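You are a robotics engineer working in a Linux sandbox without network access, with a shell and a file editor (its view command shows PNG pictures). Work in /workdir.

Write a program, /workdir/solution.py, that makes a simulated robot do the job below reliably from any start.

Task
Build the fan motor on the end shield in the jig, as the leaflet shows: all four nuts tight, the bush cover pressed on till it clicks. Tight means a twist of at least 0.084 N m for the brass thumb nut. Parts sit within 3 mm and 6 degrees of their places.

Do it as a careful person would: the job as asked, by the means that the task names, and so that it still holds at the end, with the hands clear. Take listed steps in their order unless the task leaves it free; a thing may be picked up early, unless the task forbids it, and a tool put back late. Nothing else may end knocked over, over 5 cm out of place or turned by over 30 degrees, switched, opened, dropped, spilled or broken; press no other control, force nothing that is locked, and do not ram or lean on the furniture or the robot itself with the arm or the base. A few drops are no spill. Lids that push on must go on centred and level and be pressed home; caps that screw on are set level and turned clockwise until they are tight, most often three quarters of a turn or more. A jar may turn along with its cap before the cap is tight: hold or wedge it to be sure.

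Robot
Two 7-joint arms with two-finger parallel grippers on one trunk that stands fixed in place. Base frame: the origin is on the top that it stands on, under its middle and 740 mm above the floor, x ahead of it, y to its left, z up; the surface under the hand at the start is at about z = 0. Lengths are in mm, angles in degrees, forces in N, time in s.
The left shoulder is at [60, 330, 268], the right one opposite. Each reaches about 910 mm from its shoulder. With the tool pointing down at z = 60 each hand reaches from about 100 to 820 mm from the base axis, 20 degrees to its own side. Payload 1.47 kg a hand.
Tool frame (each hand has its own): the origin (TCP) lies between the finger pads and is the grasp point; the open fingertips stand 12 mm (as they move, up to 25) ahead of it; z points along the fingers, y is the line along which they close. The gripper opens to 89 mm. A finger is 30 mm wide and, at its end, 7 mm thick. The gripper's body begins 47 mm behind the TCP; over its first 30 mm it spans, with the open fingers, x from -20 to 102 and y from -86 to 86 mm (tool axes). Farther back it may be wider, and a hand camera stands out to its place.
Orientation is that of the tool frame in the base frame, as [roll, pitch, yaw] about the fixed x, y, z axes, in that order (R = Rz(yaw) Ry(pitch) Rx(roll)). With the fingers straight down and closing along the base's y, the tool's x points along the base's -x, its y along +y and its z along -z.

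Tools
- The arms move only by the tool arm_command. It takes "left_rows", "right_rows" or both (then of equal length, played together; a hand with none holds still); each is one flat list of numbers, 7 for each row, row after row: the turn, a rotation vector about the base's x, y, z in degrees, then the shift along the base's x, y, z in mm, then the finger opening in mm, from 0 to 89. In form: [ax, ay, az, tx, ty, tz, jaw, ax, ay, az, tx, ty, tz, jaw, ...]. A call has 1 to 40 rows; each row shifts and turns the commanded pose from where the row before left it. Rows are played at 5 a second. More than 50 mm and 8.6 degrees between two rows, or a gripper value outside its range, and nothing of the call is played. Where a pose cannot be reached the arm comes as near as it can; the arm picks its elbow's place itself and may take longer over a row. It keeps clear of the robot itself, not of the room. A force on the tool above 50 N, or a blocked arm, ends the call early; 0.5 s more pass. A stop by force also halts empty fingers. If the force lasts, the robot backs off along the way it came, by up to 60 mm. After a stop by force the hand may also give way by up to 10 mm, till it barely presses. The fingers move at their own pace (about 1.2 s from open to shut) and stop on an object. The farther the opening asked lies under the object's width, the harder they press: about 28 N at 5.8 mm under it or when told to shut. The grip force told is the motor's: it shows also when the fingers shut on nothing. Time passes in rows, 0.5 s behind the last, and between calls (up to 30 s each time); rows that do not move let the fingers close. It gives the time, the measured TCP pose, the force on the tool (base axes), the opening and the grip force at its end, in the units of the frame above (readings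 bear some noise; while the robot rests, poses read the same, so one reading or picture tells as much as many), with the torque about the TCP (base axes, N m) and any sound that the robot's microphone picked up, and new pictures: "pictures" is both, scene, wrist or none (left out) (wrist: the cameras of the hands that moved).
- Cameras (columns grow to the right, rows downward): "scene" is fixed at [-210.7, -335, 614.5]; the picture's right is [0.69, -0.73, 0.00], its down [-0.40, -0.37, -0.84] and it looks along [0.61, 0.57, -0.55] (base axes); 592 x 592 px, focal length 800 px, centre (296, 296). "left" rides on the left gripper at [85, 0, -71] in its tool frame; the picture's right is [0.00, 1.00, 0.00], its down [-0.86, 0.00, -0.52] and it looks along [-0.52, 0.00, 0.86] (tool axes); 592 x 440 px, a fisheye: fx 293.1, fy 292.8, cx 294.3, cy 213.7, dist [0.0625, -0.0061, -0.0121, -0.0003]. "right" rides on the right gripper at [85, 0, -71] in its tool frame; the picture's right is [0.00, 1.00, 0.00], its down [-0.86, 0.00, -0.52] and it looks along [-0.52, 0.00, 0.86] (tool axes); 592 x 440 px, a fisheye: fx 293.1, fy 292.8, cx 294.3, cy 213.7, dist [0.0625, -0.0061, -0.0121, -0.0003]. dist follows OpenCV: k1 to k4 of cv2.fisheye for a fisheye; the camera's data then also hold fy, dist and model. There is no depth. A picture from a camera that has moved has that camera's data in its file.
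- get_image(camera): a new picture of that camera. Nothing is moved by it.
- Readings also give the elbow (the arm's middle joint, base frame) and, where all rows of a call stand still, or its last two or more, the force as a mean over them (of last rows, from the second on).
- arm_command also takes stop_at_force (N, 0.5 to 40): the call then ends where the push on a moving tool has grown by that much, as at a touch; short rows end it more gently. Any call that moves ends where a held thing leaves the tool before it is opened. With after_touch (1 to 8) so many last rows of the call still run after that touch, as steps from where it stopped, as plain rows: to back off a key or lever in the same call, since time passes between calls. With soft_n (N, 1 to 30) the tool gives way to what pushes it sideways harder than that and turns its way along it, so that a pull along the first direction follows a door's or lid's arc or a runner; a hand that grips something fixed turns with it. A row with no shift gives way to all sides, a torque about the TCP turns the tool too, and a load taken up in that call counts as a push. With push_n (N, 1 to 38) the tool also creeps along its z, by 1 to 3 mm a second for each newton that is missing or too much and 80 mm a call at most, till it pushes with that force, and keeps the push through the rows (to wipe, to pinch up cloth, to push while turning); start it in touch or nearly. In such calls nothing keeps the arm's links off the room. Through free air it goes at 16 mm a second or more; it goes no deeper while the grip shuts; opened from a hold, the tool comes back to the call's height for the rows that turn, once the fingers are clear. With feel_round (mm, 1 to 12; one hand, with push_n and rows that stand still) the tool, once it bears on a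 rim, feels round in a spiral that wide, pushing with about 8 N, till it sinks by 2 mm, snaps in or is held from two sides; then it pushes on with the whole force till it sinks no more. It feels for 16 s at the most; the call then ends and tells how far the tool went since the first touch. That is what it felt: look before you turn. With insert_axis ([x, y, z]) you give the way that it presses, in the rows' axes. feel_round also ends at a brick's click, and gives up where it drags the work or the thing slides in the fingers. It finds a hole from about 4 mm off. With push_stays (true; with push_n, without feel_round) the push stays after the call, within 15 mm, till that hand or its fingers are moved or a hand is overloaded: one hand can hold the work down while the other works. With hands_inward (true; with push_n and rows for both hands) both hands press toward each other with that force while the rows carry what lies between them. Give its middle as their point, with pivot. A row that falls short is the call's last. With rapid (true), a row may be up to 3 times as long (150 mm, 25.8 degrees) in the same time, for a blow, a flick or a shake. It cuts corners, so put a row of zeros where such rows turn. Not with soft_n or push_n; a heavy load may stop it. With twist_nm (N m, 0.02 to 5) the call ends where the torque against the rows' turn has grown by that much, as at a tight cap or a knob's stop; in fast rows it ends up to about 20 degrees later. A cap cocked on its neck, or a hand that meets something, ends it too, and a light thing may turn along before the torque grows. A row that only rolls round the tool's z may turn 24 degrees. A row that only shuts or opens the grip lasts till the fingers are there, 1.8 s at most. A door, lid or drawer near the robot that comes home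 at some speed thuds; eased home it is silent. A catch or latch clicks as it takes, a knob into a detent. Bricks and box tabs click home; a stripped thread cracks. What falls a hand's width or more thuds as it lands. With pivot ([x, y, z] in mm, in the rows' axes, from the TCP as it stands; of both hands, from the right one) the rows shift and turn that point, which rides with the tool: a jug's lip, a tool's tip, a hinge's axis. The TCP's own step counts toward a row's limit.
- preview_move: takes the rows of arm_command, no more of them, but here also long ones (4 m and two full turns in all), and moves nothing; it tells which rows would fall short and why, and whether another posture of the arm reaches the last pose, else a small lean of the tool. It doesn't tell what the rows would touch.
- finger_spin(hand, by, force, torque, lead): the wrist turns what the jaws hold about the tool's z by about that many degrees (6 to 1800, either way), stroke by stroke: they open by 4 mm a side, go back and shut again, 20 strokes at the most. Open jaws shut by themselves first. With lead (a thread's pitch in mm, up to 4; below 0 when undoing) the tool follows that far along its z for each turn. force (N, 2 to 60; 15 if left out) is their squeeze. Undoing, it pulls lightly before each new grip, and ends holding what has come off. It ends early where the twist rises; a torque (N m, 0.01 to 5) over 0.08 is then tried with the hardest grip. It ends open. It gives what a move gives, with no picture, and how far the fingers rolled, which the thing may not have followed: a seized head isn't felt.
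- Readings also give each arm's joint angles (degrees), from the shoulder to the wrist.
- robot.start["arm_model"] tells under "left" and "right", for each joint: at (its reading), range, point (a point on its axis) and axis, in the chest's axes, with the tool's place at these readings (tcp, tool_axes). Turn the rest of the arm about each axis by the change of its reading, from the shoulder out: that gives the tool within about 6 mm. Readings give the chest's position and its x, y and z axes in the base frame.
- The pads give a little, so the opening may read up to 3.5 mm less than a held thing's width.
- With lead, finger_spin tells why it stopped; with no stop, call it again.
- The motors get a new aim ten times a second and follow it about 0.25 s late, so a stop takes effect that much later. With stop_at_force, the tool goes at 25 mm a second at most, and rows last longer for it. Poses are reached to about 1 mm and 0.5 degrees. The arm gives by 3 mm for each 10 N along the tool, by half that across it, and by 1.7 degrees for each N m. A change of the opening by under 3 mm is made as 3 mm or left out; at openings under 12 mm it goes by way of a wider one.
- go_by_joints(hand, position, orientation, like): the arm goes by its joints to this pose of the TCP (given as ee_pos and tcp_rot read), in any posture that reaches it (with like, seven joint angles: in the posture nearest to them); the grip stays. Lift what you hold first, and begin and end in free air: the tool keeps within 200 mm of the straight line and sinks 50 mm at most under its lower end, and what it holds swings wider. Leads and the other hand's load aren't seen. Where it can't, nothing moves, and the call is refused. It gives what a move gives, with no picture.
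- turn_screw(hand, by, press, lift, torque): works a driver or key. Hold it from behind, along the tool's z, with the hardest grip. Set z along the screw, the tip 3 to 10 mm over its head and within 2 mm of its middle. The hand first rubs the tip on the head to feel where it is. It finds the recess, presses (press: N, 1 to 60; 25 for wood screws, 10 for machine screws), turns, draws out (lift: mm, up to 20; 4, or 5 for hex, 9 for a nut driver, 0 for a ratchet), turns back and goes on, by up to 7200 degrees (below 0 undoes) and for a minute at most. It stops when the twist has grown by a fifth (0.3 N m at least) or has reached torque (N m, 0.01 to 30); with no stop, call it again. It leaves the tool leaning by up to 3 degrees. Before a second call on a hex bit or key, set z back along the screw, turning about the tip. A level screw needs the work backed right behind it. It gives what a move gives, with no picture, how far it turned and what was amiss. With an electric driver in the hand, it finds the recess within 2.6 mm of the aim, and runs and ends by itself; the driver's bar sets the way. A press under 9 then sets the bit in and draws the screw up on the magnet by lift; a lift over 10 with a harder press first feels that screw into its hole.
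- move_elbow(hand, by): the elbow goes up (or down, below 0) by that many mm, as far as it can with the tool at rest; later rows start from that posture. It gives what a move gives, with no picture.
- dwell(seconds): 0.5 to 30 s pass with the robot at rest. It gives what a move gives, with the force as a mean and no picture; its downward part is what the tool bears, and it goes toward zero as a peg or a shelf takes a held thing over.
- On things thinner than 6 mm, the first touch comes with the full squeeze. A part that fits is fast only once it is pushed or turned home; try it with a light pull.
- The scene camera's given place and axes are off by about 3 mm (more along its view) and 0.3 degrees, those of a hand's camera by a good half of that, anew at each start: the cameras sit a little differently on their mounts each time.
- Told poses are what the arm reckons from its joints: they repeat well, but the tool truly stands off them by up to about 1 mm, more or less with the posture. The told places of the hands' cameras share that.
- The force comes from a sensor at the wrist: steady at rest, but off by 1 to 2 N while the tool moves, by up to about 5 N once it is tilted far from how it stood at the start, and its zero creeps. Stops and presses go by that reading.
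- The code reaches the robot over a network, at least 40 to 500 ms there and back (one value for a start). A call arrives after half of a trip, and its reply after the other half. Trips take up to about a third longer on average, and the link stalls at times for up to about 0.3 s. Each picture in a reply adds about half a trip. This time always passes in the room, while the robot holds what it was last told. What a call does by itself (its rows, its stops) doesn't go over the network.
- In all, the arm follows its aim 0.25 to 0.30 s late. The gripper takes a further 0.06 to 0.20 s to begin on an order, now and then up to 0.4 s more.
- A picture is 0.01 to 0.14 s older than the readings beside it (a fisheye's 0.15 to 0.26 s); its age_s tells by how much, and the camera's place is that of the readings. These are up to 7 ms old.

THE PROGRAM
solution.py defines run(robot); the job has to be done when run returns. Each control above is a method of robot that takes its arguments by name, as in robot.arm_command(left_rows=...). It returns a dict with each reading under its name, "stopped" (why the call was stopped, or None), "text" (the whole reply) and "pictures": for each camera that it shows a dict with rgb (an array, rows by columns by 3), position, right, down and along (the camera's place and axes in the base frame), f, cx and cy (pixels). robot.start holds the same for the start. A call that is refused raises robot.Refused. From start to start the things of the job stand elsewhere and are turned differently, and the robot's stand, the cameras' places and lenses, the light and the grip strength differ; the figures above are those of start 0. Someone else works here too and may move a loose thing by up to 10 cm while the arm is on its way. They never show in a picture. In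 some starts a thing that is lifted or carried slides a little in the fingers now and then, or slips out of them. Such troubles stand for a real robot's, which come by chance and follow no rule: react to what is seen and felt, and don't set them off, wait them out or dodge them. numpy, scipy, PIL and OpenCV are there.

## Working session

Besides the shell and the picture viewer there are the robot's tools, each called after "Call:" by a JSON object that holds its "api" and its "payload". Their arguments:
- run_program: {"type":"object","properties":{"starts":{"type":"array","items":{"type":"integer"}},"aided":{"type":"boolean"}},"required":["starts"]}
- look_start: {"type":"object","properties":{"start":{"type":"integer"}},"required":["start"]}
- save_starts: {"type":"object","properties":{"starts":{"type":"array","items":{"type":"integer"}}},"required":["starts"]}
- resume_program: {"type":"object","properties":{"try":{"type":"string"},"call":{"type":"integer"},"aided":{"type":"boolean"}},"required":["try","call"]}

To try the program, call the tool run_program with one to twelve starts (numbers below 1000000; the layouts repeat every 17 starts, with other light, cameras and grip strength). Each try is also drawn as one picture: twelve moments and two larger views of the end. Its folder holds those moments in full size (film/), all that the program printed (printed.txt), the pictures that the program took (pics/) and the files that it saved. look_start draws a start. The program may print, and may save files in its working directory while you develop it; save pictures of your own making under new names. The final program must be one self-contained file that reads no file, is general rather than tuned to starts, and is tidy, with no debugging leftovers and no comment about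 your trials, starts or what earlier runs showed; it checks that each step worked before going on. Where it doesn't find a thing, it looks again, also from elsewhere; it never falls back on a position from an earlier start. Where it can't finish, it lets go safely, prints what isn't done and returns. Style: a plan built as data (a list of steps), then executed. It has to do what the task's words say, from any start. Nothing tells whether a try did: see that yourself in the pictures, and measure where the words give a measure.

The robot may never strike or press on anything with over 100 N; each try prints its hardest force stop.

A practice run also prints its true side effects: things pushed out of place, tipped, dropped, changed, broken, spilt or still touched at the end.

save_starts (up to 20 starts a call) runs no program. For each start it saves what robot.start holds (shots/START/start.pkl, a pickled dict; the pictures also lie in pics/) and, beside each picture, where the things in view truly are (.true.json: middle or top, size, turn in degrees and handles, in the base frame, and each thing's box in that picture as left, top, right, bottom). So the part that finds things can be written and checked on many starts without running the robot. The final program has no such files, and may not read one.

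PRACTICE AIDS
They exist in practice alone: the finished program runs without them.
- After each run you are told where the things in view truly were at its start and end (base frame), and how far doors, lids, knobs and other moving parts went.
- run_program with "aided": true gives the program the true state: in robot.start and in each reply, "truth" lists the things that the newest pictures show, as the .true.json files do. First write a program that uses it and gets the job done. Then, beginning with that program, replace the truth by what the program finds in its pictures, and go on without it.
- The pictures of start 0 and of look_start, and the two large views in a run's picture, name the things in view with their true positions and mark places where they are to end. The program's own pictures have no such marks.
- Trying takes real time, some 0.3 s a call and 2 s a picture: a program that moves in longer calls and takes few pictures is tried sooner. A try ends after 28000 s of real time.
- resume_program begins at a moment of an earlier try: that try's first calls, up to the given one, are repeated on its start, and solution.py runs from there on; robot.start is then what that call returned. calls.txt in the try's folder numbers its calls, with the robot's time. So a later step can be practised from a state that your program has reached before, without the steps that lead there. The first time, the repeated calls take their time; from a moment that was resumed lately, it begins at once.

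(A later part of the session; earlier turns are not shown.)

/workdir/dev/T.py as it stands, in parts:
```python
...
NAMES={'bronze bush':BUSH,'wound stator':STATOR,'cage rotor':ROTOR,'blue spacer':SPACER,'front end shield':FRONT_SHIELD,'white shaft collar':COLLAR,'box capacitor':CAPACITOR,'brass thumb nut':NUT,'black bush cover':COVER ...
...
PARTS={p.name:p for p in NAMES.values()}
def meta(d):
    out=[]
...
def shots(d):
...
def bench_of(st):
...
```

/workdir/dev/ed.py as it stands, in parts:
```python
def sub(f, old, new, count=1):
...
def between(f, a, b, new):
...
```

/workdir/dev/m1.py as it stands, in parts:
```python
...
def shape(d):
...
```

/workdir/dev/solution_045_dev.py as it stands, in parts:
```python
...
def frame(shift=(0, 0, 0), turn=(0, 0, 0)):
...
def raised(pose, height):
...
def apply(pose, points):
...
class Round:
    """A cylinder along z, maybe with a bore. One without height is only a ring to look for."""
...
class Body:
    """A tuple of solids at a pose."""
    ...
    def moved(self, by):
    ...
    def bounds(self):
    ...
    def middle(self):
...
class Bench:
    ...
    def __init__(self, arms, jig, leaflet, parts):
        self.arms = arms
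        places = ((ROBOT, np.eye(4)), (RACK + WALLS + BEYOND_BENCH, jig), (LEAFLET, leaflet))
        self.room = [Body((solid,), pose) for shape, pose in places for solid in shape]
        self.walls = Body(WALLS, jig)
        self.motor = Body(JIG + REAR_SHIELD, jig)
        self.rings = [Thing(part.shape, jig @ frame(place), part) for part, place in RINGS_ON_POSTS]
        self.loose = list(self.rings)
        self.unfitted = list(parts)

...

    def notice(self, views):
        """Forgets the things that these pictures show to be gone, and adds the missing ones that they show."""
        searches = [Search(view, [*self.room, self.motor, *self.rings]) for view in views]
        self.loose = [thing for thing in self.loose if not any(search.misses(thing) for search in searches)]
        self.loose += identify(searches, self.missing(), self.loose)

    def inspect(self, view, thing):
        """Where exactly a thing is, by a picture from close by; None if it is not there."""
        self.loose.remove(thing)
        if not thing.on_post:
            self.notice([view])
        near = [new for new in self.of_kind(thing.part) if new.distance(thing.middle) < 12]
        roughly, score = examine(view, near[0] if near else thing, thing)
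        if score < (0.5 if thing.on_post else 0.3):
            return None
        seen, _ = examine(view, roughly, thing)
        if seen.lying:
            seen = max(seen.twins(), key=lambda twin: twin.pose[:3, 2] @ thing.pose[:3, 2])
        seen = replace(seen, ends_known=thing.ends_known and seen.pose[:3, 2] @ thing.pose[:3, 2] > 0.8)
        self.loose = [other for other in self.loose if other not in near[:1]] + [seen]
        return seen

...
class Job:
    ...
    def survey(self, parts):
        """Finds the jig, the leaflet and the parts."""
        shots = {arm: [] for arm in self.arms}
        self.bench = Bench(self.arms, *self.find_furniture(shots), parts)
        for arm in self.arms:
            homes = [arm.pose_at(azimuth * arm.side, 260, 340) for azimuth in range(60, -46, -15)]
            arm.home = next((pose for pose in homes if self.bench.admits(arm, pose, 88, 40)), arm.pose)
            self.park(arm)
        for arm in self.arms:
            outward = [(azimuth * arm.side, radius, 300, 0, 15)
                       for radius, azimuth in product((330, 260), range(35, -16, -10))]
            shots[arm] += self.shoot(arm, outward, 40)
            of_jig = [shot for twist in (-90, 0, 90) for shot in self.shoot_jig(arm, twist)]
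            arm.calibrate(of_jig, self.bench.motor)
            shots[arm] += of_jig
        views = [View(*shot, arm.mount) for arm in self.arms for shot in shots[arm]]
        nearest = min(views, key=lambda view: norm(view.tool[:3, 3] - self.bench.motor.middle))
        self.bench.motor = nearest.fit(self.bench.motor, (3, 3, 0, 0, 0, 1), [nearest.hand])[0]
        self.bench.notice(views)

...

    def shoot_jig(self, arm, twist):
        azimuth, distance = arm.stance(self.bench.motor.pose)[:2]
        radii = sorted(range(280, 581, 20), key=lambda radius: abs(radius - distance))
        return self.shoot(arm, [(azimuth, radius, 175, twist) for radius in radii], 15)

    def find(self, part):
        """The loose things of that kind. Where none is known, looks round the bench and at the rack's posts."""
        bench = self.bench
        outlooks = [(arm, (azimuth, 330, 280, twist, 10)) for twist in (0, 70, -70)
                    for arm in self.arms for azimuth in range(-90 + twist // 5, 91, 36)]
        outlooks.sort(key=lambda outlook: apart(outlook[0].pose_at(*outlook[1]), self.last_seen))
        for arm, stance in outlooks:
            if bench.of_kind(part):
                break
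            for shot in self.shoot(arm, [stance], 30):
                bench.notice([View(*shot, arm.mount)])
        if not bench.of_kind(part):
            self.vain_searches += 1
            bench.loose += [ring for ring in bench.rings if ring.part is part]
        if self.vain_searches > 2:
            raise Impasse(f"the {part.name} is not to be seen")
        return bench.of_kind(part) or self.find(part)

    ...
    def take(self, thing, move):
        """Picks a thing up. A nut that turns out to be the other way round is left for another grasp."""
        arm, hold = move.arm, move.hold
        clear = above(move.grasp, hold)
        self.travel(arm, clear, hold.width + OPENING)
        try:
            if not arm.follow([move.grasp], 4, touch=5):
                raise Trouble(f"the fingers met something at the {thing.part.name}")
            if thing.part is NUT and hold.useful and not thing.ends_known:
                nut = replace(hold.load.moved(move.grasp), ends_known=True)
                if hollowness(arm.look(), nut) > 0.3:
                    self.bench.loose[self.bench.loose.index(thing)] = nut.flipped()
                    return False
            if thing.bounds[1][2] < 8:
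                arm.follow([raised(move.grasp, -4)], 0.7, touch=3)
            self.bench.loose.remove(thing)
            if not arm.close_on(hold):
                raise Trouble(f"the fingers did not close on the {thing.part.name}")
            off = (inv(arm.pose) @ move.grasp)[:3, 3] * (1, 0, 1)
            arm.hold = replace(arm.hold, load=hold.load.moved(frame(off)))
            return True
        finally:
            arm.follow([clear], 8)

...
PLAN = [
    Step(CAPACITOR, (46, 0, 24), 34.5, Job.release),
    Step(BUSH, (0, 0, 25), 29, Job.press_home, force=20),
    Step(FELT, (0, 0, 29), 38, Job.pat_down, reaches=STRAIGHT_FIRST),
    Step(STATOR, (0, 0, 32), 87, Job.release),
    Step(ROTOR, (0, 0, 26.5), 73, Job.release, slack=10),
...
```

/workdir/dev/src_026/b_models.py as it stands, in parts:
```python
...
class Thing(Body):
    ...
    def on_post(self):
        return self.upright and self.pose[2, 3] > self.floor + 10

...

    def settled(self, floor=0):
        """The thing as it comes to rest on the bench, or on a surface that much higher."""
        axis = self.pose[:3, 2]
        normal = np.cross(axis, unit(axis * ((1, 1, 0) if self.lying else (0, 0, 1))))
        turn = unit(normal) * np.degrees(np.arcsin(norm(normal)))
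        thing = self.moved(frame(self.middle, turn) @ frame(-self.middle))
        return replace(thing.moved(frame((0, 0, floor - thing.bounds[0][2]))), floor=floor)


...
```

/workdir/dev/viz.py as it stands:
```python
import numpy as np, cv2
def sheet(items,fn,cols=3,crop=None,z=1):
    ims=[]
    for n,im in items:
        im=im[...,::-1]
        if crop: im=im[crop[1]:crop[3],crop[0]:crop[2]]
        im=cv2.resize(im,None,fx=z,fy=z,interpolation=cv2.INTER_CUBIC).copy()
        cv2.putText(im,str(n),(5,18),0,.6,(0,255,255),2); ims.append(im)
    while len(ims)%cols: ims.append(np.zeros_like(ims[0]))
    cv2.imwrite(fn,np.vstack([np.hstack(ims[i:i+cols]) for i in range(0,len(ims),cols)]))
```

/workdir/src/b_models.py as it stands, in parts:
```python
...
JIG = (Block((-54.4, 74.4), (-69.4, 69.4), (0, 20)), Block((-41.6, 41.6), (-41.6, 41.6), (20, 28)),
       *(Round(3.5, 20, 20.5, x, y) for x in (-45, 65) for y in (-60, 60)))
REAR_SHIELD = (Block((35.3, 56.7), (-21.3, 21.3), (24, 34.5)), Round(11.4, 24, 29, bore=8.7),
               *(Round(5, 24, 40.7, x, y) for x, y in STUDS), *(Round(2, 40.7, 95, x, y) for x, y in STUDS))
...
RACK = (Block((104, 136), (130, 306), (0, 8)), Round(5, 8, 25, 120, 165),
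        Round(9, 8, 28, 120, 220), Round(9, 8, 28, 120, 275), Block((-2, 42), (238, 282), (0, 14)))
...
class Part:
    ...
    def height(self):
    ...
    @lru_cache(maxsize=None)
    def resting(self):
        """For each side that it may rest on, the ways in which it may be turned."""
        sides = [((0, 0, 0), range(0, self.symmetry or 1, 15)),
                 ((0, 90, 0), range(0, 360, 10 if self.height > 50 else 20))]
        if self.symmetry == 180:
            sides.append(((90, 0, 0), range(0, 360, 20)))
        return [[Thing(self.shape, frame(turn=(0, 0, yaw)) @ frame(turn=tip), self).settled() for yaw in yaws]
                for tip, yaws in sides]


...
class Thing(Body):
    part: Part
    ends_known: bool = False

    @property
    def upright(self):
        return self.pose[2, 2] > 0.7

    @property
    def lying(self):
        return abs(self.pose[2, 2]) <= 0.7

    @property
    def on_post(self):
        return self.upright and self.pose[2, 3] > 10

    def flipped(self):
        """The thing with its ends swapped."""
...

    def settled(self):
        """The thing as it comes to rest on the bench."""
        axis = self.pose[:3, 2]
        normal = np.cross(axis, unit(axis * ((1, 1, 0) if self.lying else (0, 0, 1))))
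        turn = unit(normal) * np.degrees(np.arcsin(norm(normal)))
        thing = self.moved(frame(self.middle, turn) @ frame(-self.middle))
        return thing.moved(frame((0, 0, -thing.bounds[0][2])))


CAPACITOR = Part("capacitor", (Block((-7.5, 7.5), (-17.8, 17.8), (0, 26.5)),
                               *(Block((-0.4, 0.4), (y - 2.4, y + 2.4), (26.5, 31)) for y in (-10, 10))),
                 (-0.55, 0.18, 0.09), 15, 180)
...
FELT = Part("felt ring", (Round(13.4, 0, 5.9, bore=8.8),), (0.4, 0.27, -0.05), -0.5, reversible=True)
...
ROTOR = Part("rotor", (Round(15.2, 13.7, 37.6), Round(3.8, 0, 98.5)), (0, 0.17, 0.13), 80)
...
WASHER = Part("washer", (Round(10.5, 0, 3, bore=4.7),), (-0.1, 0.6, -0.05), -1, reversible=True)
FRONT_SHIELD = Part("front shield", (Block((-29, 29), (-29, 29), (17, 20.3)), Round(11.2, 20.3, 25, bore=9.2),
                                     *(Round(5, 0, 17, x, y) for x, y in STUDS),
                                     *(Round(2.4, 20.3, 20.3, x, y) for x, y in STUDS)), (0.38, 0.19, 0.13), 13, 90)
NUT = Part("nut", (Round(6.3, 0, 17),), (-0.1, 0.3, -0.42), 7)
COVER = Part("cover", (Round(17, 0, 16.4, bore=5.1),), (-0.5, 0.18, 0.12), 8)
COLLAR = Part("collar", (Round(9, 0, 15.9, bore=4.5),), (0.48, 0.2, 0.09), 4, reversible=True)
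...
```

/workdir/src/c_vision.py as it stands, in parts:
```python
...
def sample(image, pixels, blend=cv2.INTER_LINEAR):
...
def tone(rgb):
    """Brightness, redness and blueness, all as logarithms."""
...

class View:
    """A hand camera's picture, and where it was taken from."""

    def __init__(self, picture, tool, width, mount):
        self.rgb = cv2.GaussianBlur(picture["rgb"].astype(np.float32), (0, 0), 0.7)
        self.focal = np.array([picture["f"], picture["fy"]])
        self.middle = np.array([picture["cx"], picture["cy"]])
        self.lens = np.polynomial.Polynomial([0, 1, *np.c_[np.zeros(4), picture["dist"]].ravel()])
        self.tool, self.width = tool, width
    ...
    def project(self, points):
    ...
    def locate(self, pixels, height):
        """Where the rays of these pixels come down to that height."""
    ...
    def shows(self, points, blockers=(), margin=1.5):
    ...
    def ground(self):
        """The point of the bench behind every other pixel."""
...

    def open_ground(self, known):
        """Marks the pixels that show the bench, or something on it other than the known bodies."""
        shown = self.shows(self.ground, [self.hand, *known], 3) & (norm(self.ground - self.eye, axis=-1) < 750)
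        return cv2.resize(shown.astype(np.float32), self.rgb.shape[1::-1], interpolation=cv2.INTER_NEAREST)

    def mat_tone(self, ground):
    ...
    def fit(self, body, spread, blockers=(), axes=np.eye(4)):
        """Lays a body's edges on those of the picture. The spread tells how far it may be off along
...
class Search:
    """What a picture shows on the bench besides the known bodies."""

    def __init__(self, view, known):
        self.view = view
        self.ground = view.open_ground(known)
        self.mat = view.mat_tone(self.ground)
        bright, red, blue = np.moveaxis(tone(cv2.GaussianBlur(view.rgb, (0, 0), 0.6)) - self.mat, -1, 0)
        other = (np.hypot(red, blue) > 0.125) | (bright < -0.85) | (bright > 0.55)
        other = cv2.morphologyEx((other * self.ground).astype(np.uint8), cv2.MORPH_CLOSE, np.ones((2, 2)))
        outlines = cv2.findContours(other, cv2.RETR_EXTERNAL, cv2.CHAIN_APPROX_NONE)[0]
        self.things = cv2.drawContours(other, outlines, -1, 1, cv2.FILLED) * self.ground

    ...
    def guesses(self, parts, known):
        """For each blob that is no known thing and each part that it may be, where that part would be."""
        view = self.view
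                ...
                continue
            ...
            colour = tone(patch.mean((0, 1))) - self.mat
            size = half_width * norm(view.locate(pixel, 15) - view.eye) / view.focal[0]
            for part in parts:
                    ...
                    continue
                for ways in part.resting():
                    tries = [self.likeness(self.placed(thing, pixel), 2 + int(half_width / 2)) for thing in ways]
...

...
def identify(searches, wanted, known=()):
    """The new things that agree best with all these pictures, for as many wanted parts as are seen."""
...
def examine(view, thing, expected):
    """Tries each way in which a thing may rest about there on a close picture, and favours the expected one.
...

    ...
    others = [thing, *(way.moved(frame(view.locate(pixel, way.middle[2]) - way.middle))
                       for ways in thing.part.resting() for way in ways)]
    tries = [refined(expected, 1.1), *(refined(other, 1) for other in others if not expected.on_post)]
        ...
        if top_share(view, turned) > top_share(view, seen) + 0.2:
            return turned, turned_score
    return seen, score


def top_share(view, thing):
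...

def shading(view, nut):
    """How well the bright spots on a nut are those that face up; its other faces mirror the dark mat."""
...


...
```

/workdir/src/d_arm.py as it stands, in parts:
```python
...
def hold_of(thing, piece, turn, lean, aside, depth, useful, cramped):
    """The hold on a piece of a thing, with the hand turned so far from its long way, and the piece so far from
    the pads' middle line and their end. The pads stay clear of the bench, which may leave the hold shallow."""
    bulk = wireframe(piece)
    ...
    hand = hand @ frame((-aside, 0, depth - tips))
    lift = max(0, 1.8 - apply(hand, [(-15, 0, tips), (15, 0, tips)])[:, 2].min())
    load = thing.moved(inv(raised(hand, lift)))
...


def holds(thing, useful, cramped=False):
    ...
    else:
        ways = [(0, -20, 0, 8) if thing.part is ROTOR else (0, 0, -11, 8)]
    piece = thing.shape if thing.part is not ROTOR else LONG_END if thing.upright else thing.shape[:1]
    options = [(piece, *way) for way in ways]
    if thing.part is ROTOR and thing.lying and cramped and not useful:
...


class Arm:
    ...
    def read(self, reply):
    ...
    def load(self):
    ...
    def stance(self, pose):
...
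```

```bash
cd /workdir/dev; cat > t55.py <<'E'
exec(open('/workdir/dev/T.py').read())
def crop(m,p,k=3,size=400):
    v=m['view']; u=v.project(np.array(p,float)); h=size/2
    im=cv2.warpAffine(m['cam']['rgb'],np.array([[k,0,h-k*u[0]],[0,k,h-k*u[1]]]),(size,size),flags=cv2.INTER_CUBIC)
    return (255*(im/255.)**.8).astype(np.uint8)
items=[]
for s,p in ((0,(415,454,11)),(10,(371,260,10)),(11,None)):
    S=[m for m in shots(f'/workdir/runs/046_start{s}') if m['state']]
    J=S[-1]['state']['jig']
    if p is None: p=apply(J,(120,240,8))
    C=[m for m in S if m['tag'] in('find','fetch') and m['tool'][2,3]<100 and norm(m['tool'][:2,3]-p[:2])<70]
    m=C[-1]; items.append((f'{s} {m["n"]}',crop(m,p,1.6)))
    m=[m for m in S if m['tag']=='survey' and m['tool'][2,3]<200][1]; items.append((f'{s} {m["n"]}',crop(m,J[:3,3]+(0,0,20),2)))
    b=bench_of(m['state']); se=Search(m['view'],[*b.room,b.motor])
    print(s,[ (tone(sample(m['view'].rgb,m['view'].project(apply(J,[q]))))[0,0]-se.mat).round(2) for q in ((60,40,20),(-48,0,20),(0,55,20),(0,-55,20),(0,36,28))])
sheet(items,'/workdir/dev/a.png',3)
E
python3 t55.py; grep -n "tilt 180" ../runs/046_start*/log.txt | grep stator
```

```text
0 [array([0.14, 5.17, 5.18], dtype=float32), array([0.01, 5.04, 5.05], dtype=float32), array([0.2 , 5.23, 5.24], dtype=float32), array([0.15, 5.17, 5.18], dtype=float32), array([-0.49,  4.53,  4.54], dtype=float32)]
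10 [array([0.22, 5.06, 5.09], dtype=float32), array([0.29, 5.13, 5.16], dtype=float32), array([0.28, 5.12, 5.15], dtype=float32), array([0.38, 5.22, 5.26], dtype=float32), array([-0.16,  4.69,  4.72], dtype=float32)]
11 [array([0.19, 4.86, 4.73], dtype=float32), array([0.18, 4.85, 4.72], dtype=float32), array([0.36, 5.03, 4.9 ], dtype=float32), array([0.02, 4.7 , 4.56], dtype=float32), array([-0.12,  4.56,  4.42], dtype=float32)]
../runs/046_start0/log.txt:637:RESULT stator from z129 at [337. 490.] [350.0, 363.0, 29.0] jig[50. 99. 29.] tilt 90 => HELD tilt 180 off [ 1. -0.  0.] []
```

View /workdir/dev/a.png

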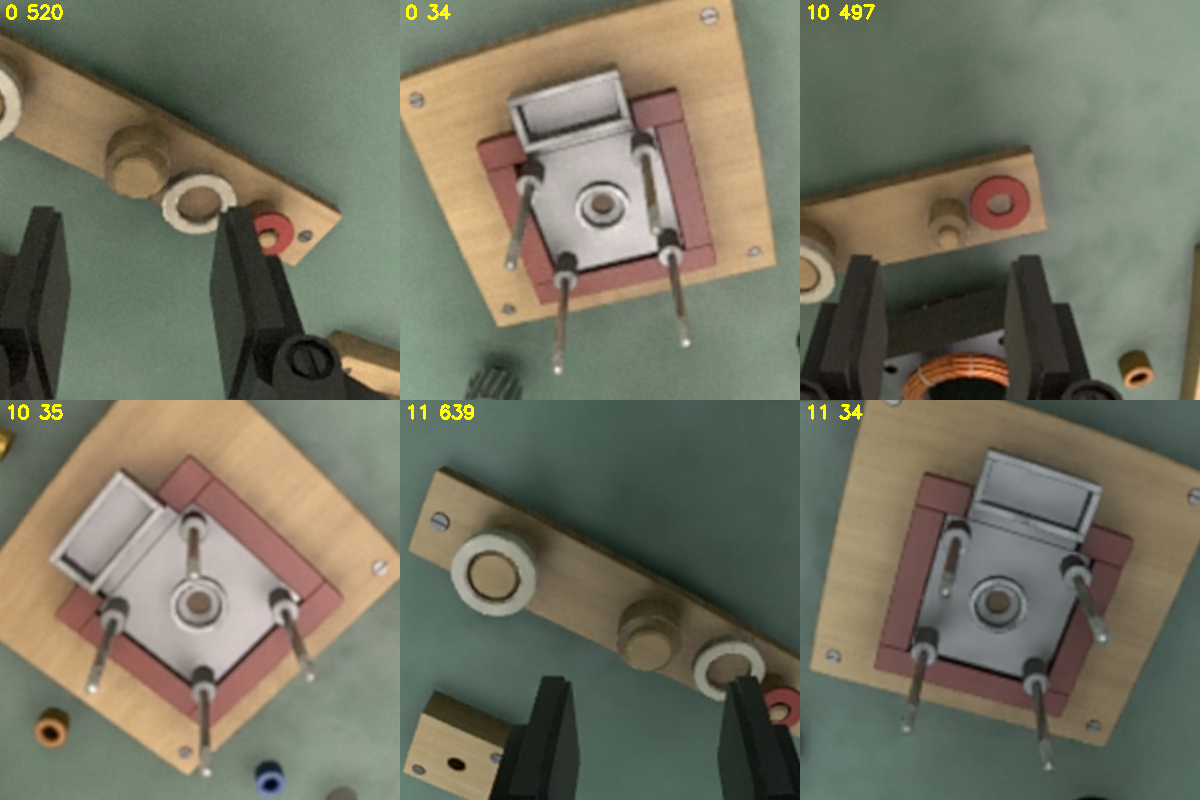

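```bash
cd /workdir; cp -r src dev/src_046; cat dev/ed.py; cat > /tmp/e1.py <<'E'
exec(open('/workdir/dev/ed.py').read())
sub(B,'''    def resting(self):
        """For each side that it may rest on, the ways in which it may be turned."""
        sides = [((0, 0, 0), range(0, self.symmetry or 1, 15)),
                 ((0, 90, 0), range(0, 360, 10 if self.height > 50 else 20))]
        if self.symmetry == 180:
            sides.append(((90, 0, 0), range(0, 360, 20)))
        return [[Thing(self.shape, frame(turn=(0, 0, yaw)) @ frame(turn=tip), self).settled() for yaw in yaws]
''','''    def resting(self, floor=0):
        """For each side that it may rest on, the ways in which it may be turned."""
        standing, lying = range(0, self.symmetry or 1, 15), range(0, 360, 10 if self.height > 50 else 20)
        sides = [((0, 0, 0), standing), ((0, 90, 0), lying)]
        if self is CAPACITOR:
            sides.append(((90, 0, 0), lying))
        if self in (FRONT_SHIELD, COVER):
            sides.append(((0, 180, 0), standing))
        return [[Thing(self.shape, frame(turn=(0, 0, yaw)) @ frame(turn=tip), self).settled(floor) for yaw in yaws]
''')
sub(B,'''    ends_known: bool = False
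''','''    ends_known: bool = False
    floor: float = 0        # the height of the bench or the ledge under it
''')
sub(B,"self.pose[2, 3] > 10","self.pose[2, 3] > self.floor + 10")
sub(B,'''    def settled(self):
        """The thing as it comes to rest on the bench."""''','''    def settled(self, floor=0):
        """The thing as it comes to rest at that height."""''')
sub(B,"return thing.moved(frame((0, 0, -thing.bounds[0][2])))","return replace(thing, pose=raised(thing.pose, floor - thing.bounds[0][2]), floor=floor)")
sub(B,'''(Round(17, 0, 16.4, bore=5.1),), (-0.5''','''(Round(17, 0, 16.4), Round(5.1, 16.4, 16.4), Round(14.7, 0, 0)), (-0.5''')
sub(C,'''    def open_ground(self, known):
        """Marks the pixels that show the bench, or something on it other than the known bodies."""
        shown = self.shows(self.ground, [self.hand, *known], 3) & (norm(self.ground - self.eye, axis=-1) < 750)
''','''    def open_ground(self, known, ledge=None):
        """Marks the pixels that show the bench or that ledge, or something on it other than the known bodies."""
        points, near = self.ground, norm(self.ground - self.eye, axis=-1) < 750
        if ledge:
            points = points + (self.eye - points) * (ledge.bounds[1][2] + 3.2) / self.eye[2]
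            near &= ledge.distance(points) < 3.3
        shown = self.shows(points, [self.hand, *known], 3) & near
''')
between(C,'''    """What a picture shows on the bench besides''','''        other = cv2.morphologyEx''','''    """What a picture shows on the bench, or on a wooden ledge, besides the known bodies."""

    def __init__(self, view, known, ledge=None):
        self.view = view
        self.ground, self.floor = view.open_ground(known), 0
        self.mat = view.mat_tone(self.ground)
        tones = tone(cv2.GaussianBlur(view.rgb, (0, 0), 0.6))
        other = differs(tones - self.mat)
        if ledge:
            self.ground, self.floor = view.open_ground(known, ledge), ledge.bounds[1][2]
            if self.ground.any():
                other &= differs(tones - np.median(tones[self.ground > 0], axis=0))
''')
sub(C,'''class View:''','''def differs(contrast):
    bright, red, blue = np.moveaxis(contrast, -1, 0)
    return (np.hypot(red, blue) > 0.125) | (bright < -0.85) | (bright > 0.55)


class View:''')
sub(C,"for ways in part.resting():","for ways in part.resting(self.floor):")
sub(C,"view.locate(pixel, 15) - view.eye","view.locate(pixel, self.floor + 15) - view.eye")
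sub(C,"thing.part.resting() for way","thing.part.resting(thing.floor) for way")
sub(D,"The pads stay clear of the bench, which","The pads stay clear of the floor, which")
sub(D,"lift = max(0, 1.8 - apply","lift = max(0, thing.floor + 2.1 - apply")
sub(D,'''    else:
        ways = [(0, -20, 0, 8) if thing.part is ROTOR else (0, 0, -11, 8)]
''','''    elif thing.lying or thing.part is NUT:
        ways = [(0, -20, 0, 8) if thing.part is ROTOR else (0, 0, -11, 8)]
    else:
        ways = [(0, -25, 0, 8)]
''')
sub(E,'''        self.motor = Body(JIG + REAR_SHIELD, jig)
''','''        self.ledges = [Body(shape[:1], jig) for shape in (JIG, RACK)]
        self.motor = Body(JIG + REAR_SHIELD, jig)
''')
sub(E,"def notice(self, views):","def notice(self, views, ledge=None):")
sub(E,"*self.rings]) for view","*self.rings], ledge) for view")
sub(E,"if score < (0.5 if thing.on_post else 0.3):","if score < (0.5 if thing.on_post or thing.floor else 0.3):")
sub(F,"self.shoot_jig(arm, twist)]","self.shoot_over(arm, self.bench.motor.pose, twist)]")
sub(F,'''    def shoot_jig(self, arm, twist):
        azimuth, distance = arm.stance(self.bench.motor.pose)[:2]''','''    def shoot_over(self, arm, place, twist):
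        azimuth, distance = arm.stance(place)[:2]''')
sub(F,'''Where none is known, looks round the bench and at the rack's posts."""''','''Where none is known, looks round the bench, then at the jig's plate
        and the rack's bar and posts."""''')
sub(F,'''            self.vain_searches += 1
''','''            self.vain_searches += 1
            for ledge in bench.ledges:
                bench.notice([View(*shot, arm.mount) for arm, twist in product(self.arms, (-90, 0, 90))
                              for shot in self.shoot_over(arm, frame(ledge.middle), twist)], ledge)
''')
sub(F,"if thing.bounds[1][2] < 8:","if thing.bounds[1][2] < thing.floor + 4:")
E
python3 /tmp/e1.py; diff -r dev/src_046 src | grep -c '^[<>]'; awk 'length>120' src/*.py; sed -n '/^class Search/,/def blobs/p' src/c_vision.py
```

```text
def sub(f, old, new, count=1):
    s=open(f).read(); assert old in s, (f, old[:60]); open(f,'w').write(s.replace(old,new,count))
def between(f, a, b, new):
    s=open(f).read(); i=s.index(a); j=s.index(b,i+1); open(f,'w').write(s[:i]+new+s[j:])
A,B,C,D,E,F=[f'/workdir/src/{n}.py' for n in 'a_geometry b_models c_vision d_arm e_bench f_job'.split()]
89
class Search:
    """What a picture shows on the bench, or on a wooden ledge, besides the known bodies."""

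    def __init__(self, view, known, ledge=None):
        self.view = view
        self.ground, self.floor = view.open_ground(known), 0
        self.mat = view.mat_tone(self.ground)
        tones = tone(cv2.GaussianBlur(view.rgb, (0, 0), 0.6))
        other = differs(tones - self.mat)
        if ledge:
            self.ground, self.floor = view.open_ground(known, ledge), ledge.bounds[1][2]
            if self.ground.any():
                other &= differs(tones - np.median(tones[self.ground > 0], axis=0))
        other = cv2.morphologyEx((other * self.ground).astype(np.uint8), cv2.MORPH_CLOSE, np.ones((2, 2)))
        outlines = cv2.findContours(other, cv2.RETR_EXTERNAL, cv2.CHAIN_APPROX_NONE)[0]
        self.things = cv2.drawContours(other, outlines, -1, 1, cv2.FILLED) * self.ground

    def blobs(self):
```

```bash
cd /workdir; diff -r dev/src_046 src; ls dev/*.py | tr '\n' ' '; nproc
```

```text
diff -r dev/src_046/b_models.py src/b_models.py
64c64
<     def resting(self):
---
>     def resting(self, floor=0):
66,70c66,72
<         sides = [((0, 0, 0), range(0, self.symmetry or 1, 15)),
<                  ((0, 90, 0), range(0, 360, 10 if self.height > 50 else 20))]
<         if self.symmetry == 180:
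<             sides.append(((90, 0, 0), range(0, 360, 20)))
<         return [[Thing(self.shape, frame(turn=(0, 0, yaw)) @ frame(turn=tip), self).settled() for yaw in yaws]
---
>         standing, lying = range(0, self.symmetry or 1, 15), range(0, 360, 10 if self.height > 50 else 20)
>         sides = [((0, 0, 0), standing), ((0, 90, 0), lying)]
>         if self is CAPACITOR:
>             sides.append(((90, 0, 0), lying))
>         if self in (FRONT_SHIELD, COVER):
>             sides.append(((0, 180, 0), standing))
>         return [[Thing(self.shape, frame(turn=(0, 0, yaw)) @ frame(turn=tip), self).settled(floor) for yaw in yaws]
77a80
>     floor: float = 0        # the height of the bench or the ledge under it
89c92
<         return self.upright and self.pose[2, 3] > 10
---
>         return self.upright and self.pose[2, 3] > self.floor + 10
104,105c107,108
<     def settled(self):
<         """The thing as it comes to rest on the bench."""
---
>     def settled(self, floor=0):
>         """The thing as it comes to rest at that height."""
110c113
<         return thing.moved(frame((0, 0, -thing.bounds[0][2])))
---
>         return replace(thing, pose=raised(thing.pose, floor - thing.bounds[0][2]), floor=floor)
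127c130
< COVER = Part("cover", (Round(17, 0, 16.4, bore=5.1),), (-0.5, 0.18, 0.12), 8)
---
> COVER = Part("cover", (Round(17, 0, 16.4), Round(5.1, 16.4, 16.4), Round(14.7, 0, 0)), (-0.5, 0.18, 0.12), 8)
diff -r dev/src_046/c_vision.py src/c_vision.py
18a19,23
> def differs(contrast):
>     bright, red, blue = np.moveaxis(contrast, -1, 0)
>     return (np.hypot(red, blue) > 0.125) | (bright < -0.85) | (bright > 0.55)
> 
> 
60,62c65,71
<     def open_ground(self, known):
<         """Marks the pixels that show the bench, or something on it other than the known bodies."""
<         shown = self.shows(self.ground, [self.hand, *known], 3) & (norm(self.ground - self.eye, axis=-1) < 750)
---
>     def open_ground(self, known, ledge=None):
>         """Marks the pixels that show the bench or that ledge, or something on it other than the known bodies."""
>         points, near = self.ground, norm(self.ground - self.eye, axis=-1) < 750
>         if ledge:
>             points = points + (self.eye - points) * (ledge.bounds[1][2] + 3.2) / self.eye[2]
>             near &= ledge.distance(points) < 3.3
>         shown = self.shows(points, [self.hand, *known], 3) & near
131c140
<     """What a picture shows on the bench besides the known bodies."""
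---
>     """What a picture shows on the bench, or on a wooden ledge, besides the known bodies."""
133c142
<     def __init__(self, view, known):
---
>     def __init__(self, view, known, ledge=None):
135c144
<         self.ground = view.open_ground(known)
---
>         self.ground, self.floor = view.open_ground(known), 0
137,138c146,151
<         bright, red, blue = np.moveaxis(tone(cv2.GaussianBlur(view.rgb, (0, 0), 0.6)) - self.mat, -1, 0)
<         other = (np.hypot(red, blue) > 0.125) | (bright < -0.85) | (bright > 0.55)
---
>         tones = tone(cv2.GaussianBlur(view.rgb, (0, 0), 0.6))
>         other = differs(tones - self.mat)
>         if ledge:
>             self.ground, self.floor = view.open_ground(known, ledge), ledge.bounds[1][2]
>             if self.ground.any():
>                 other &= differs(tones - np.median(tones[self.ground > 0], axis=0))
204c217
<             size = half_width * norm(view.locate(pixel, 15) - view.eye) / view.focal[0]
---
>             size = half_width * norm(view.locate(pixel, self.floor + 15) - view.eye) / view.focal[0]
209c222
<                 for ways in part.resting():
---
>                 for ways in part.resting(self.floor):
309c322
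<                        for ways in thing.part.resting() for way in ways)]
---
>                        for ways in thing.part.resting(thing.floor) for way in ways)]
diff -r dev/src_046/d_arm.py src/d_arm.py
28c28
<     the pads' middle line and their end. The pads stay clear of the bench, which may leave the hold shallow."""
---
>     the pads' middle line and their end. The pads stay clear of the floor, which may leave the hold shallow."""
36c36
<     lift = max(0, 1.8 - apply(hand, [(-15, 0, tips), (15, 0, tips)])[:, 2].min())
---
>     lift = max(0, thing.floor + 2.1 - apply(hand, [(-15, 0, tips), (15, 0, tips)])[:, 2].min())
55c55
<     else:
---
>     elif thing.lying or thing.part is NUT:
56a57,58
>     else:
>         ways = [(0, -25, 0, 8)]
diff -r dev/src_046/e_bench.py src/e_bench.py
33a34
>         self.ledges = [Body(shape[:1], jig) for shape in (JIG, RACK)]
49c50
<     def notice(self, views):
---
>     def notice(self, views, ledge=None):
51c52
<         searches = [Search(view, [*self.room, self.motor, *self.rings]) for view in views]
---
>         searches = [Search(view, [*self.room, self.motor, *self.rings], ledge) for view in views]
62c63
<         if score < (0.5 if thing.on_post else 0.3):
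---
>         if score < (0.5 if thing.on_post or thing.floor else 0.3):
diff -r dev/src_046/f_job.py src/f_job.py
25c25
<             of_jig = [shot for twist in (-90, 0, 90) for shot in self.shoot_jig(arm, twist)]
---
>             of_jig = [shot for twist in (-90, 0, 90) for shot in self.shoot_over(arm, self.bench.motor.pose, twist)]
60,61c60,61
<     def shoot_jig(self, arm, twist):
<         azimuth, distance = arm.stance(self.bench.motor.pose)[:2]
---
>     def shoot_over(self, arm, place, twist):
>         azimuth, distance = arm.stance(place)[:2]
66c66,67
<         """The loose things of that kind. Where none is known, looks round the bench and at the rack's posts."""
---
>         """The loose things of that kind. Where none is known, looks round the bench, then at the jig's plate
>         and the rack's bar and posts."""
77a79,81
>             for ledge in bench.ledges:
>                 bench.notice([View(*shot, arm.mount) for arm, twist in product(self.arms, (-90, 0, 90))
>                               for shot in self.shoot_over(arm, frame(ledge.middle), twist)], ledge)
170c174
<             if thing.bounds[1][2] < 8:
---
>             if thing.bounds[1][2] < thing.floor + 4:
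dev/T.py dev/base.py dev/dry.py dev/e1.py dev/e10.py dev/e11.py dev/e2.py dev/e3.py dev/e4.py dev/e5.py dev/e6.py dev/e7.py dev/e8.py dev/e9.py dev/ed.py dev/kin.py dev/lib0.py dev/lib1.py dev/lib2.py dev/m1.py dev/m2.py dev/m3.py dev/m4.py dev/peek.py dev/plan.py dev/probe1.py dev/probe2.py dev/probe3.py dev/probe4.py dev/probe5.py dev/probe6.py dev/probe7.py dev/probe8.py dev/probe9.py dev/retight.py dev/rnd.py dev/slips.py dev/solution_024.py dev/solution_027.py dev/solution_030.py dev/solution_034.py dev/solution_045_dev.py dev/t1.py dev/t10.py dev/t11.py dev/t12.py dev/t13.py dev/t14.py dev/t15.py dev/t16.py dev/t17.py dev/t18.py dev/t19.py dev/t2.py dev/t20.py dev/t21.py dev/t22.py dev/t23.py dev/t24.py dev/t25.py dev/t26.py dev/t27.py dev/t28.py dev/t29.py dev/t3.py dev/t30.py dev/t31.py dev/t32.py dev/t33.py dev/t34.py dev/t35.py dev/t36.py dev/t37.py dev/t38.py dev/t39.py dev/t4.py dev/t40.py dev/t41.py dev/t42.py dev/t43.py dev/t44.py dev/t5.py dev/t50.py dev/t51.py dev/t52.py dev/t53.py dev/t54.py dev/t55.py dev/t6.py dev/t7.py dev/t8.py dev/t9.py dev/t_col.py dev/t_reach.py dev/t_rot.py dev/t_rot2.py dev/t_rot3.py dev/t_rot4.py dev/truth.py dev/v1.py dev/vis0.py dev/viz.py dev/wrap.py dev/x0.py 2
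```

```bash
cd /workdir/dev; cat > t56.py <<'E'
exec(open('/workdir/dev/T.py').read())
def best(view,thing):
    out=[]
    pixel=view.project(thing.middle)
    for ways in thing.part.resting():
        sc=[]
        for way in ways:
            g=way.moved(frame(view.locate(pixel,way.middle[2])-way.middle))
            for sp in (3,1): g,share=view.fit(g,(sp,sp,0,0,0,2*sp),[view.hand])
            sc.append(share)
        out.append(max(sc))
    return np.array(out)
for d in sorted(glob.glob(f'/workdir/runs/{sys.argv[1]}_start*')):
    for m in shots(d):
        if m['tag']!='fetch' or m['load'] or m['tool'][2,3]>110 or not m['state']: continue
        for n,p,k in m['state']['loose']:
            if n in('cover','front shield') and norm(p[:2,3]-m['tool'][:2,3])<25:
                t=Thing(PARTS[n].shape,p,PARTS[n]); v=m['view']
                seen,sc=examine(v,t,t); seen,sc=examine(v,seen,t)
                tr=[x['tilt'] for x in m['truth'] or [] if NAMES.get(x['name']) is t.part]
                print(d[-12:],m['n'],n,'true',tr,'seen %.0f %.2f'%(seen.pose[2,2],sc),best(v,seen),flush=True)
E
(timeout 500 python3 t56.py 046 > /tmp/a.txt &  timeout 500 python3 t56.py 045 > /tmp/b.txt; wait); cat /tmp/a.txt /tmp/b.txt
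```

```text
s/046_start0 664 front shield true [0] seen 1 0.88 [0.8  0.29 0.23]
s/046_start0 687 front shield true [160] seen -1 0.26 [0.24 0.24 0.29]
s/046_start0 699 front shield true [160] seen -1 0.30 [0.27 0.24 0.3 ]
s/046_start0 801 cover true [] seen 1 0.86 [0.79 0.29 0.53]
s/046_start1 274 cover true [0] seen 1 0.72 [0.66 0.32 0.42]
s/046_start1 301 cover true [0] seen 1 0.69 [0.64 0.32 0.47]
s/046_start1 328 front shield true [0] seen 1 0.91 [0.83 0.29 0.3 ]
s/046_start1 358 front shield true [0] seen 1 0.89 [0.81 0.31 0.3 ]
/046_start10 68 cover true [0] seen 1 0.88 [0.8  0.29 0.48]
/046_start10 92 cover true [0] seen 1 0.86 [0.78 0.25 0.47]
/046_start10 118 front shield true [0] seen 1 0.85 [0.77 0.23 0.24]
/046_start10 149 front shield true [0] seen 1 0.87 [0.79 0.24 0.24]
/046_start11 205 cover true [0] seen 1 0.75 [0.69 0.28 0.46]
/046_start11 224 cover true [0] seen 1 0.67 [0.56 0.25 0.39]
/046_start11 259 cover true [180] seen -1 0.53 [0.44 0.35 0.52]
/046_start11 783 front shield true [] seen 1 0.85 [0.78 0.21 0.27]
/046_start11 811 front shield true [] seen 1 0.82 [0.75 0.21 0.24]
/046_start12 119 front shield true [0] seen 1 0.88 [0.8  0.24 0.25]
/046_start12 151 front shield true [0] seen 1 0.88 [0.8  0.22 0.26]
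/046_start12 177 cover true [0] seen 1 0.73 [0.66 0.29 0.41]
/046_start12 206 cover true [0] seen 1 0.71 [0.65 0.3  0.4 ]
s/046_start2 217 cover true [0] seen 1 0.72 [0.66 0.3  0.43]
s/046_start2 364 front shield true [0] seen 1 0.85 [0.77 0.23 0.27]
s/046_start2 391 front shield true [] seen -1 0.73 [0.28 0.16 0.73]
s/046_start2 420 front shield true [180] seen -1 0.73 [0.28 0.22 0.73]
s/046_start2 447 front shield true [] seen -1 0.74 [0.28 0.17 0.74]
s/046_start2 474 front shield true [] seen -1 0.72 [0.27 0.17 0.72]
s/046_start2 477 front shield true [] seen -1 0.69 [0.28 0.24 0.69]
s/046_start2 503 front shield true [180] seen -1 0.74 [0.27 0.23 0.74]
s/046_start3 75 front shield true [0] seen 1 0.78 [0.71 0.24 0.16]
s/046_start3 91 front shield true [0] seen 1 0.84 [0.75 0.26 0.2 ]
s/046_start3 112 front shield true [0] seen 1 0.87 [0.79 0.24 0.32]
s/046_start3 133 cover true [0] seen 1 0.68 [0.61 0.28 0.36]
s/046_start3 165 cover true [180] seen -1 0.63 [0.5  0.32 0.63]
s/046_start4 81 front shield true [0] seen 1 0.78 [0.71 0.26 0.25]
s/046_start4 111 front shield true [163] seen -1 0.33 [0.25 0.2  0.31]
s/046_start4 124 front shield true [163] seen -1 0.31 [0.28 0.22 0.31]
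s/046_start4 136 front shield true [163] seen -1 0.31 [0.24 0.21 0.31]
s/046_start4 148 front shield true [163] seen -1 0.30 [0.26 0.23 0.3 ]
s/046_start4 160 front shield true [163] seen -1 0.33 [0.24 0.21 0.34]
s/046_start4 172 front shield true [163] seen 1 0.30 [0.29 0.19 0.29]
s/046_start4 184 front shield true [163] seen 1 0.30 [0.27 0.2  0.27]
s/046_start4 196 front shield true [163] seen 1 0.30 [0.3  0.18 0.29]
s/046_start4 208 front shield true [163] seen -1 0.31 [0.27 0.22 0.3 ]
045_start704 229 front shield true [] seen 1 0.84 [0.77 0.19 0.18]
045_start704 246 front shield true [] seen 1 0.83 [0.76 0.26 0.2 ]
045_start704 690 cover true [] seen 1 0.85 [0.77 0.36 0.52]
045_start704 724 cover true [] seen 1 0.83 [0.76 0.3  0.45]
045_start705 283 front shield true [] seen 1 0.90 [0.83 0.29 0.25]
045_start705 699 cover true [] seen 1 0.63 [0.56 0.27 0.38]
045_start707 352 front shield true [] seen 1 0.94 [0.85 0.23 0.21]
045_start707 825 cover true [] seen 1 0.82 [0.74 0.28 0.44]
045_start707 844 cover true [] seen 1 0.81 [0.74 0.27 0.45]
045_start708 251 front shield true [] seen 1 0.89 [0.81 0.22 0.24]
045_start708 276 front shield true [] seen 1 0.85 [0.77 0.19 0.24]
045_start708 739 cover true [] seen 1 0.81 [0.73 0.26 0.43]
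045_start708 755 cover true [] seen 1 0.75 [0.68 0.29 0.42]
045_start709 261 front shield true [] seen 1 0.88 [0.8  0.26 0.21]
045_start709 661 cover true [] seen 1 0.65 [0.59 0.24 0.4 ]
045_start710 259 front shield true [] seen 1 0.87 [0.79 0.26 0.24]
045_start710 328 front shield true [] seen 1 0.90 [0.83 0.24 0.25]
045_start710 821 cover true [] seen 1 0.78 [0.71 0.31 0.46]
045_start711 252 front shield true [] seen 1 0.85 [0.77 0.24 0.24]
045_start711 651 cover true [] seen 1 0.74 [0.67 0.3  0.49]
045_start712 291 front shield true [] seen 1 0.75 [0.68 0.21 0.23]
045_start712 699 cover true [] seen 1 0.67 [0.62 0.29 0.39]
045_start713 299 front shield true [] seen 1 0.85 [0.77 0.19 0.16]
045_start713 315 front shield true [] seen 1 0.75 [0.68 0.2  0.2 ]
045_start713 690 cover true [] seen 1 0.72 [0.69 0.27 0.37]
045_start714 267 front shield true [] seen 1 0.90 [0.82 0.23 0.22]
045_start714 661 cover true [] seen 1 0.85 [0.77 0.28 0.46]
045_start714 685 cover true [] seen 1 0.58 [0.53 0.33 0.4 ]
045_start715 400 front shield true [] seen 1 0.92 [0.83 0.25 0.24]
045_start715 762 cover true [] seen 1 0.80 [0.72 0.29 0.44]
```

```bash
cd /workdir/dev; cat > t57.py <<'E'
exec(open('/workdir/dev/T.py').read())
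# cache close shots of the cover
out=[]
for r in sys.argv[2:]:
  for d in sorted(glob.glob(f'/workdir/runs/{r}_start*')):
    want={}
    for m in meta(d):
        if m['kind']!='shot' or m['tag']!='fetch' or m['load'] or m['tool'][2,3]>110 or not m['state']: continue
        for n,p,k in m['state']['loose']:
            if n=='cover' and norm(p[:2,3]-m['tool'][:2,3])<25: want[m['md5']]=(m,p)
    for f in glob.glob(d+'/pics/*.png') if want else ():
        if 'scene' in f: continue
        im=np.ascontiguousarray(cv2.imread(f)[...,::-1]); h=hashlib.md5(im.tobytes()).hexdigest()
        if h in want:
            m,p=want.pop(h); m['cam']['rgb']=im; out.append((d[-12:],m,p))
pickle.dump(out,open(sys.argv[1],'wb')); print(len(out))
E
(python3 t57.py /tmp/cov1.pkl 046 045 & python3 t57.py /tmp/cov2.pkl 034 030; wait)
cat > t58.py <<'E'
exec(open('/workdir/dev/T.py').read())
for f in ('/tmp/cov1.pkl','/tmp/cov2.pkl'):
  for d,m,p in pickle.load(open(f,'rb')):
    v=View(m['cam'],m['tool'],m['w'],m['mount']); t=Thing(COVER.shape,p,COVER)
    seen,sc=examine(v,t,t); seen,sc=examine(v,seen,t)
    tr=[x['tilt'] for x in m['truth'] or [] if NAMES.get(x['name']) is COVER]
    top=frame((*seen.middle[:2],16.4))
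    sh=[v.fit(Body((Round(r,0,0),),top),(.5,.5,0,0,0,0),[v.hand])[1] for r in (5.1,14.7)]
    print(d,m['n'],tr,'seen %.0f %.2f'%(seen.pose[2,2],sc),np.array(sh),'<<<' if seen.pose[2,2]<.5 else '')
E
time python3 t58.py
```

```text
39
s/046_start0 801 [] seen 1 0.86 [0.87 0.21] 
s/046_start1 274 [0] seen 1 0.72 [0.7  0.31] 
s/046_start1 301 [0] seen 1 0.69 [0.49 0.3 ] 
/046_start10 68 [0] seen 1 0.88 [0.92 0.04] 
/046_start10 92 [0] seen 1 0.86 [0.83 0.01] 
/046_start11 224 [0] seen 1 0.67 [0.55 0.26] 
/046_start11 259 [180] seen -1 0.53 [0.11 0.55] <<<
/046_start11 205 [0] seen 1 0.75 [0.74 0.21] 
/046_start12 206 [0] seen 1 0.71 [0.71 0.29] 
/046_start12 177 [0] seen 1 0.73 [0.76 0.34] 
s/046_start2 217 [0] seen 1 0.72 [0.77 0.27] 
s/046_start3 165 [180] seen -1 0.63 [0.25 0.81] <<<
s/046_start3 133 [0] seen 1 0.68 [0.66 0.29] 
s/046_start4 384 [0] seen 1 0.73 [0.74 0.17] 
s/046_start4 404 [0] seen 1 0.73 [0.63 0.21] 
s/046_start5 94 [] seen 1 0.46 [0.03 0.55] 
s/046_start5 73 [0] seen 1 0.77 [0.72 0.16] 
s/046_start6 373 [0] seen 1 0.75 [0.6  0.31] 
s/046_start6 397 [180] seen 1 0.70 [0.24 0.59] 
s/046_start7 425 [0] seen 1 0.77 [0.99 0.28] 
s/046_start7 451 [0] seen 1 0.85 [0.88 0.27] 
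s/046_start7 392 [0] seen 1 0.83 [0.82 0.23] 
s/046_start9 68 [0] seen 1 0.72 [0.55 0.29] 
s/046_start9 91 [0] seen 1 0.77 [0.61 0.28] 
045_start704 690 [] seen 1 0.85 [0.92 0.33] 
045_start704 724 [] seen 1 0.83 [0.93 0.26] 
045_start705 699 [] seen 1 0.63 [0.58 0.22] 
045_start707 844 [] seen 1 0.81 [0.98 0.16] 
045_start707 825 [] seen 1 0.82 [0.87 0.19] 
045_start708 755 [] seen 1 0.75 [0.77 0.19] 
045_start708 739 [] seen 1 0.81 [0.98 0.18] 
045_start709 661 [] seen 1 0.65 [0.49 0.13] 
045_start710 821 [] seen 1 0.78 [0.65 0.27] 
045_start711 651 [] seen 1 0.74 [0.59 0.21] 
045_start712 699 [] seen 1 0.67 [0.54 0.31] 
045_start713 690 [] seen 1 0.72 [0.7  0.23] 
045_start714 685 [] seen 1 0.58 [0.5 0.3] 
045_start714 661 [] seen 1 0.85 [0.86 0.18] 
045_start715 762 [] seen 1 0.80 [0.77 0.26] Traceback (most recent call last):
  File "/workdir/dev/t57.py", line 7, in <module>
    for m in meta(d):
             ~~~~^^^
  File "<string>", line 64, in meta
FileNotFoundError: [Errno 2] No such file or directory: '/workdir/runs/034_start692/meta.pkl'
Traceback (most recent call last):
  File "/workdir/dev/t58.py", line 3, in <module>
    for d,m,p in pickle.load(open(f,'rb')):
                             ~~~~^^^^^^^^
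FileNotFoundError: [Errno 2] No such file or directory: '/tmp/cov2.pkl'

real	1m5.097s
user	1m48.169s
sys	0m0.136s
```

```bash
cd /workdir; cat > /tmp/e2.py <<'E'
exec(open('/workdir/dev/ed.py').read())
sub(B,'''(Round(17, 0, 16.4), Round(5.1, 16.4, 16.4), Round(14.7, 0, 0)), (-0.5''','''(Round(17, 0, 16.4, bore=5.1),), (-0.5''')
sub(B,"if self in (FRONT_SHIELD, COVER):","if self is FRONT_SHIELD:")
sub(C,'''            return turned, turned_score
''','''            return turned, turned_score
    if seen.part is COVER and not seen.lying and is_open_above(view, seen) == seen.upright:
        return seen.flipped(), score
''')
sub(C,'''def shading(view, nut):''','''def is_open_above(view, cover):
    """Whether a cover shows the wide mouth of its cup rather than the hole in its top."""
    top = frame((*cover.middle[:2], cover.bounds[1][2]))
    hole, mouth = (view.fit(Body((Round(radius, 0, 0),), top), (0.5, 0.5, 0, 0, 0, 0), [view.hand])[1]
                   for radius in (5.1, 14.7))
    return mouth > hole


def shading(view, nut):''')
E
python3 /tmp/e2.py; cd dev; sed -i "s#for f in ('/tmp/cov1.pkl','/tmp/cov2.pkl')#for f in (sys.argv[1],)#" t58.py
sed -i "s#    want={}#    want={}\n    if not os.path.exists(d+'/meta.pkl'): continue#" t57.py
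(python3 t58.py /tmp/cov1.pkl > /tmp/a.txt & (python3 t57.py /tmp/cov2.pkl 034 030 027; python3 t58.py /tmp/cov2.pkl) > /tmp/b.txt; wait); grep '<<<' /tmp/a.txt; wc -l /tmp/a.txt; cat /tmp/b.txt
```

```text
/046_start11 259 [180] seen -1 0.49 [0.12 0.55] <<<
s/046_start3 165 [180] seen -1 0.55 [0.25 0.81] <<<
s/046_start5 94 [] seen -1 0.46 [0.03 0.55] <<<
s/046_start6 397 [180] seen -1 0.70 [0.24 0.59] <<<
39 /tmp/a.txt
0
```

```bash
cd /workdir/dev; cat > t59.py <<'E'
exec(open('/workdir/dev/T.py').read())
items=[]
for s,part in ((0,FELT),(10,WASHER),(11,FELT)):
    S=[m for m in shots(f'/workdir/runs/046_start{s}') if m['state']]
    J=S[-1]['state']['jig']; p=apply(J,(120,218,8))
    C=[m for m in S if m['tag'] in('find',) and norm(m['tool'][:2,3]-p[:2])<130][-3:]+[m for m in S if m['tag']=='survey' and m['tool'][2,3]<200][1:2]
    for i,m in enumerate(C):
        b=bench_of(m['state']); v=m['view']; L=b.ledges[0 if m['tag']=='survey' else 1]
        se=Search(v,[*b.room,b.motor,*b.rings],L)
        f=identify([se],[s_.part for s_ in PLAN] if m['tag']=='survey' else [part])
        print(s,m['n'],m['tool'][:3,3].round(),[(t.part.name,apply(inv(J),t.middle).round(1),t.floor) for t in f])
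        im=m['cam']['rgb'].copy(); im[se.ground==0]//=2; im[se.things>0]=(255,0,255)
        u=v.project(L.middle); k=2.2
        items.append((f'{s} {m["n"]}',cv2.warpAffine(im,np.array([[k,0,175-k*u[0]],[0,k,175-k*u[1]]]),(350,350))))
sheet(items,'/workdir/dev/a.png',4)
E
python3 t59.py
```

```text
0 531 [339. 505. 280.] []
0 536 [312. 542. 280.] [('felt ring', array([115.2, 189.9,  10.9]), np.float64(8.0))]
0 740 [313. 542. 280.] [('felt ring', array([115.4, 189.7,  10.9]), np.float64(8.0))]
0 34 [329. 255. 175.] []
10 508 [374. 228. 280.] [('washer', array([120.2, 146.2,   9.5]), np.float64(8.0))]
10 513 [389. 353. 280.] []
10 523 [374. 432. 280.] []
10 35 [246. 121. 175.] []
11 34 [326. 190. 175.] []
```

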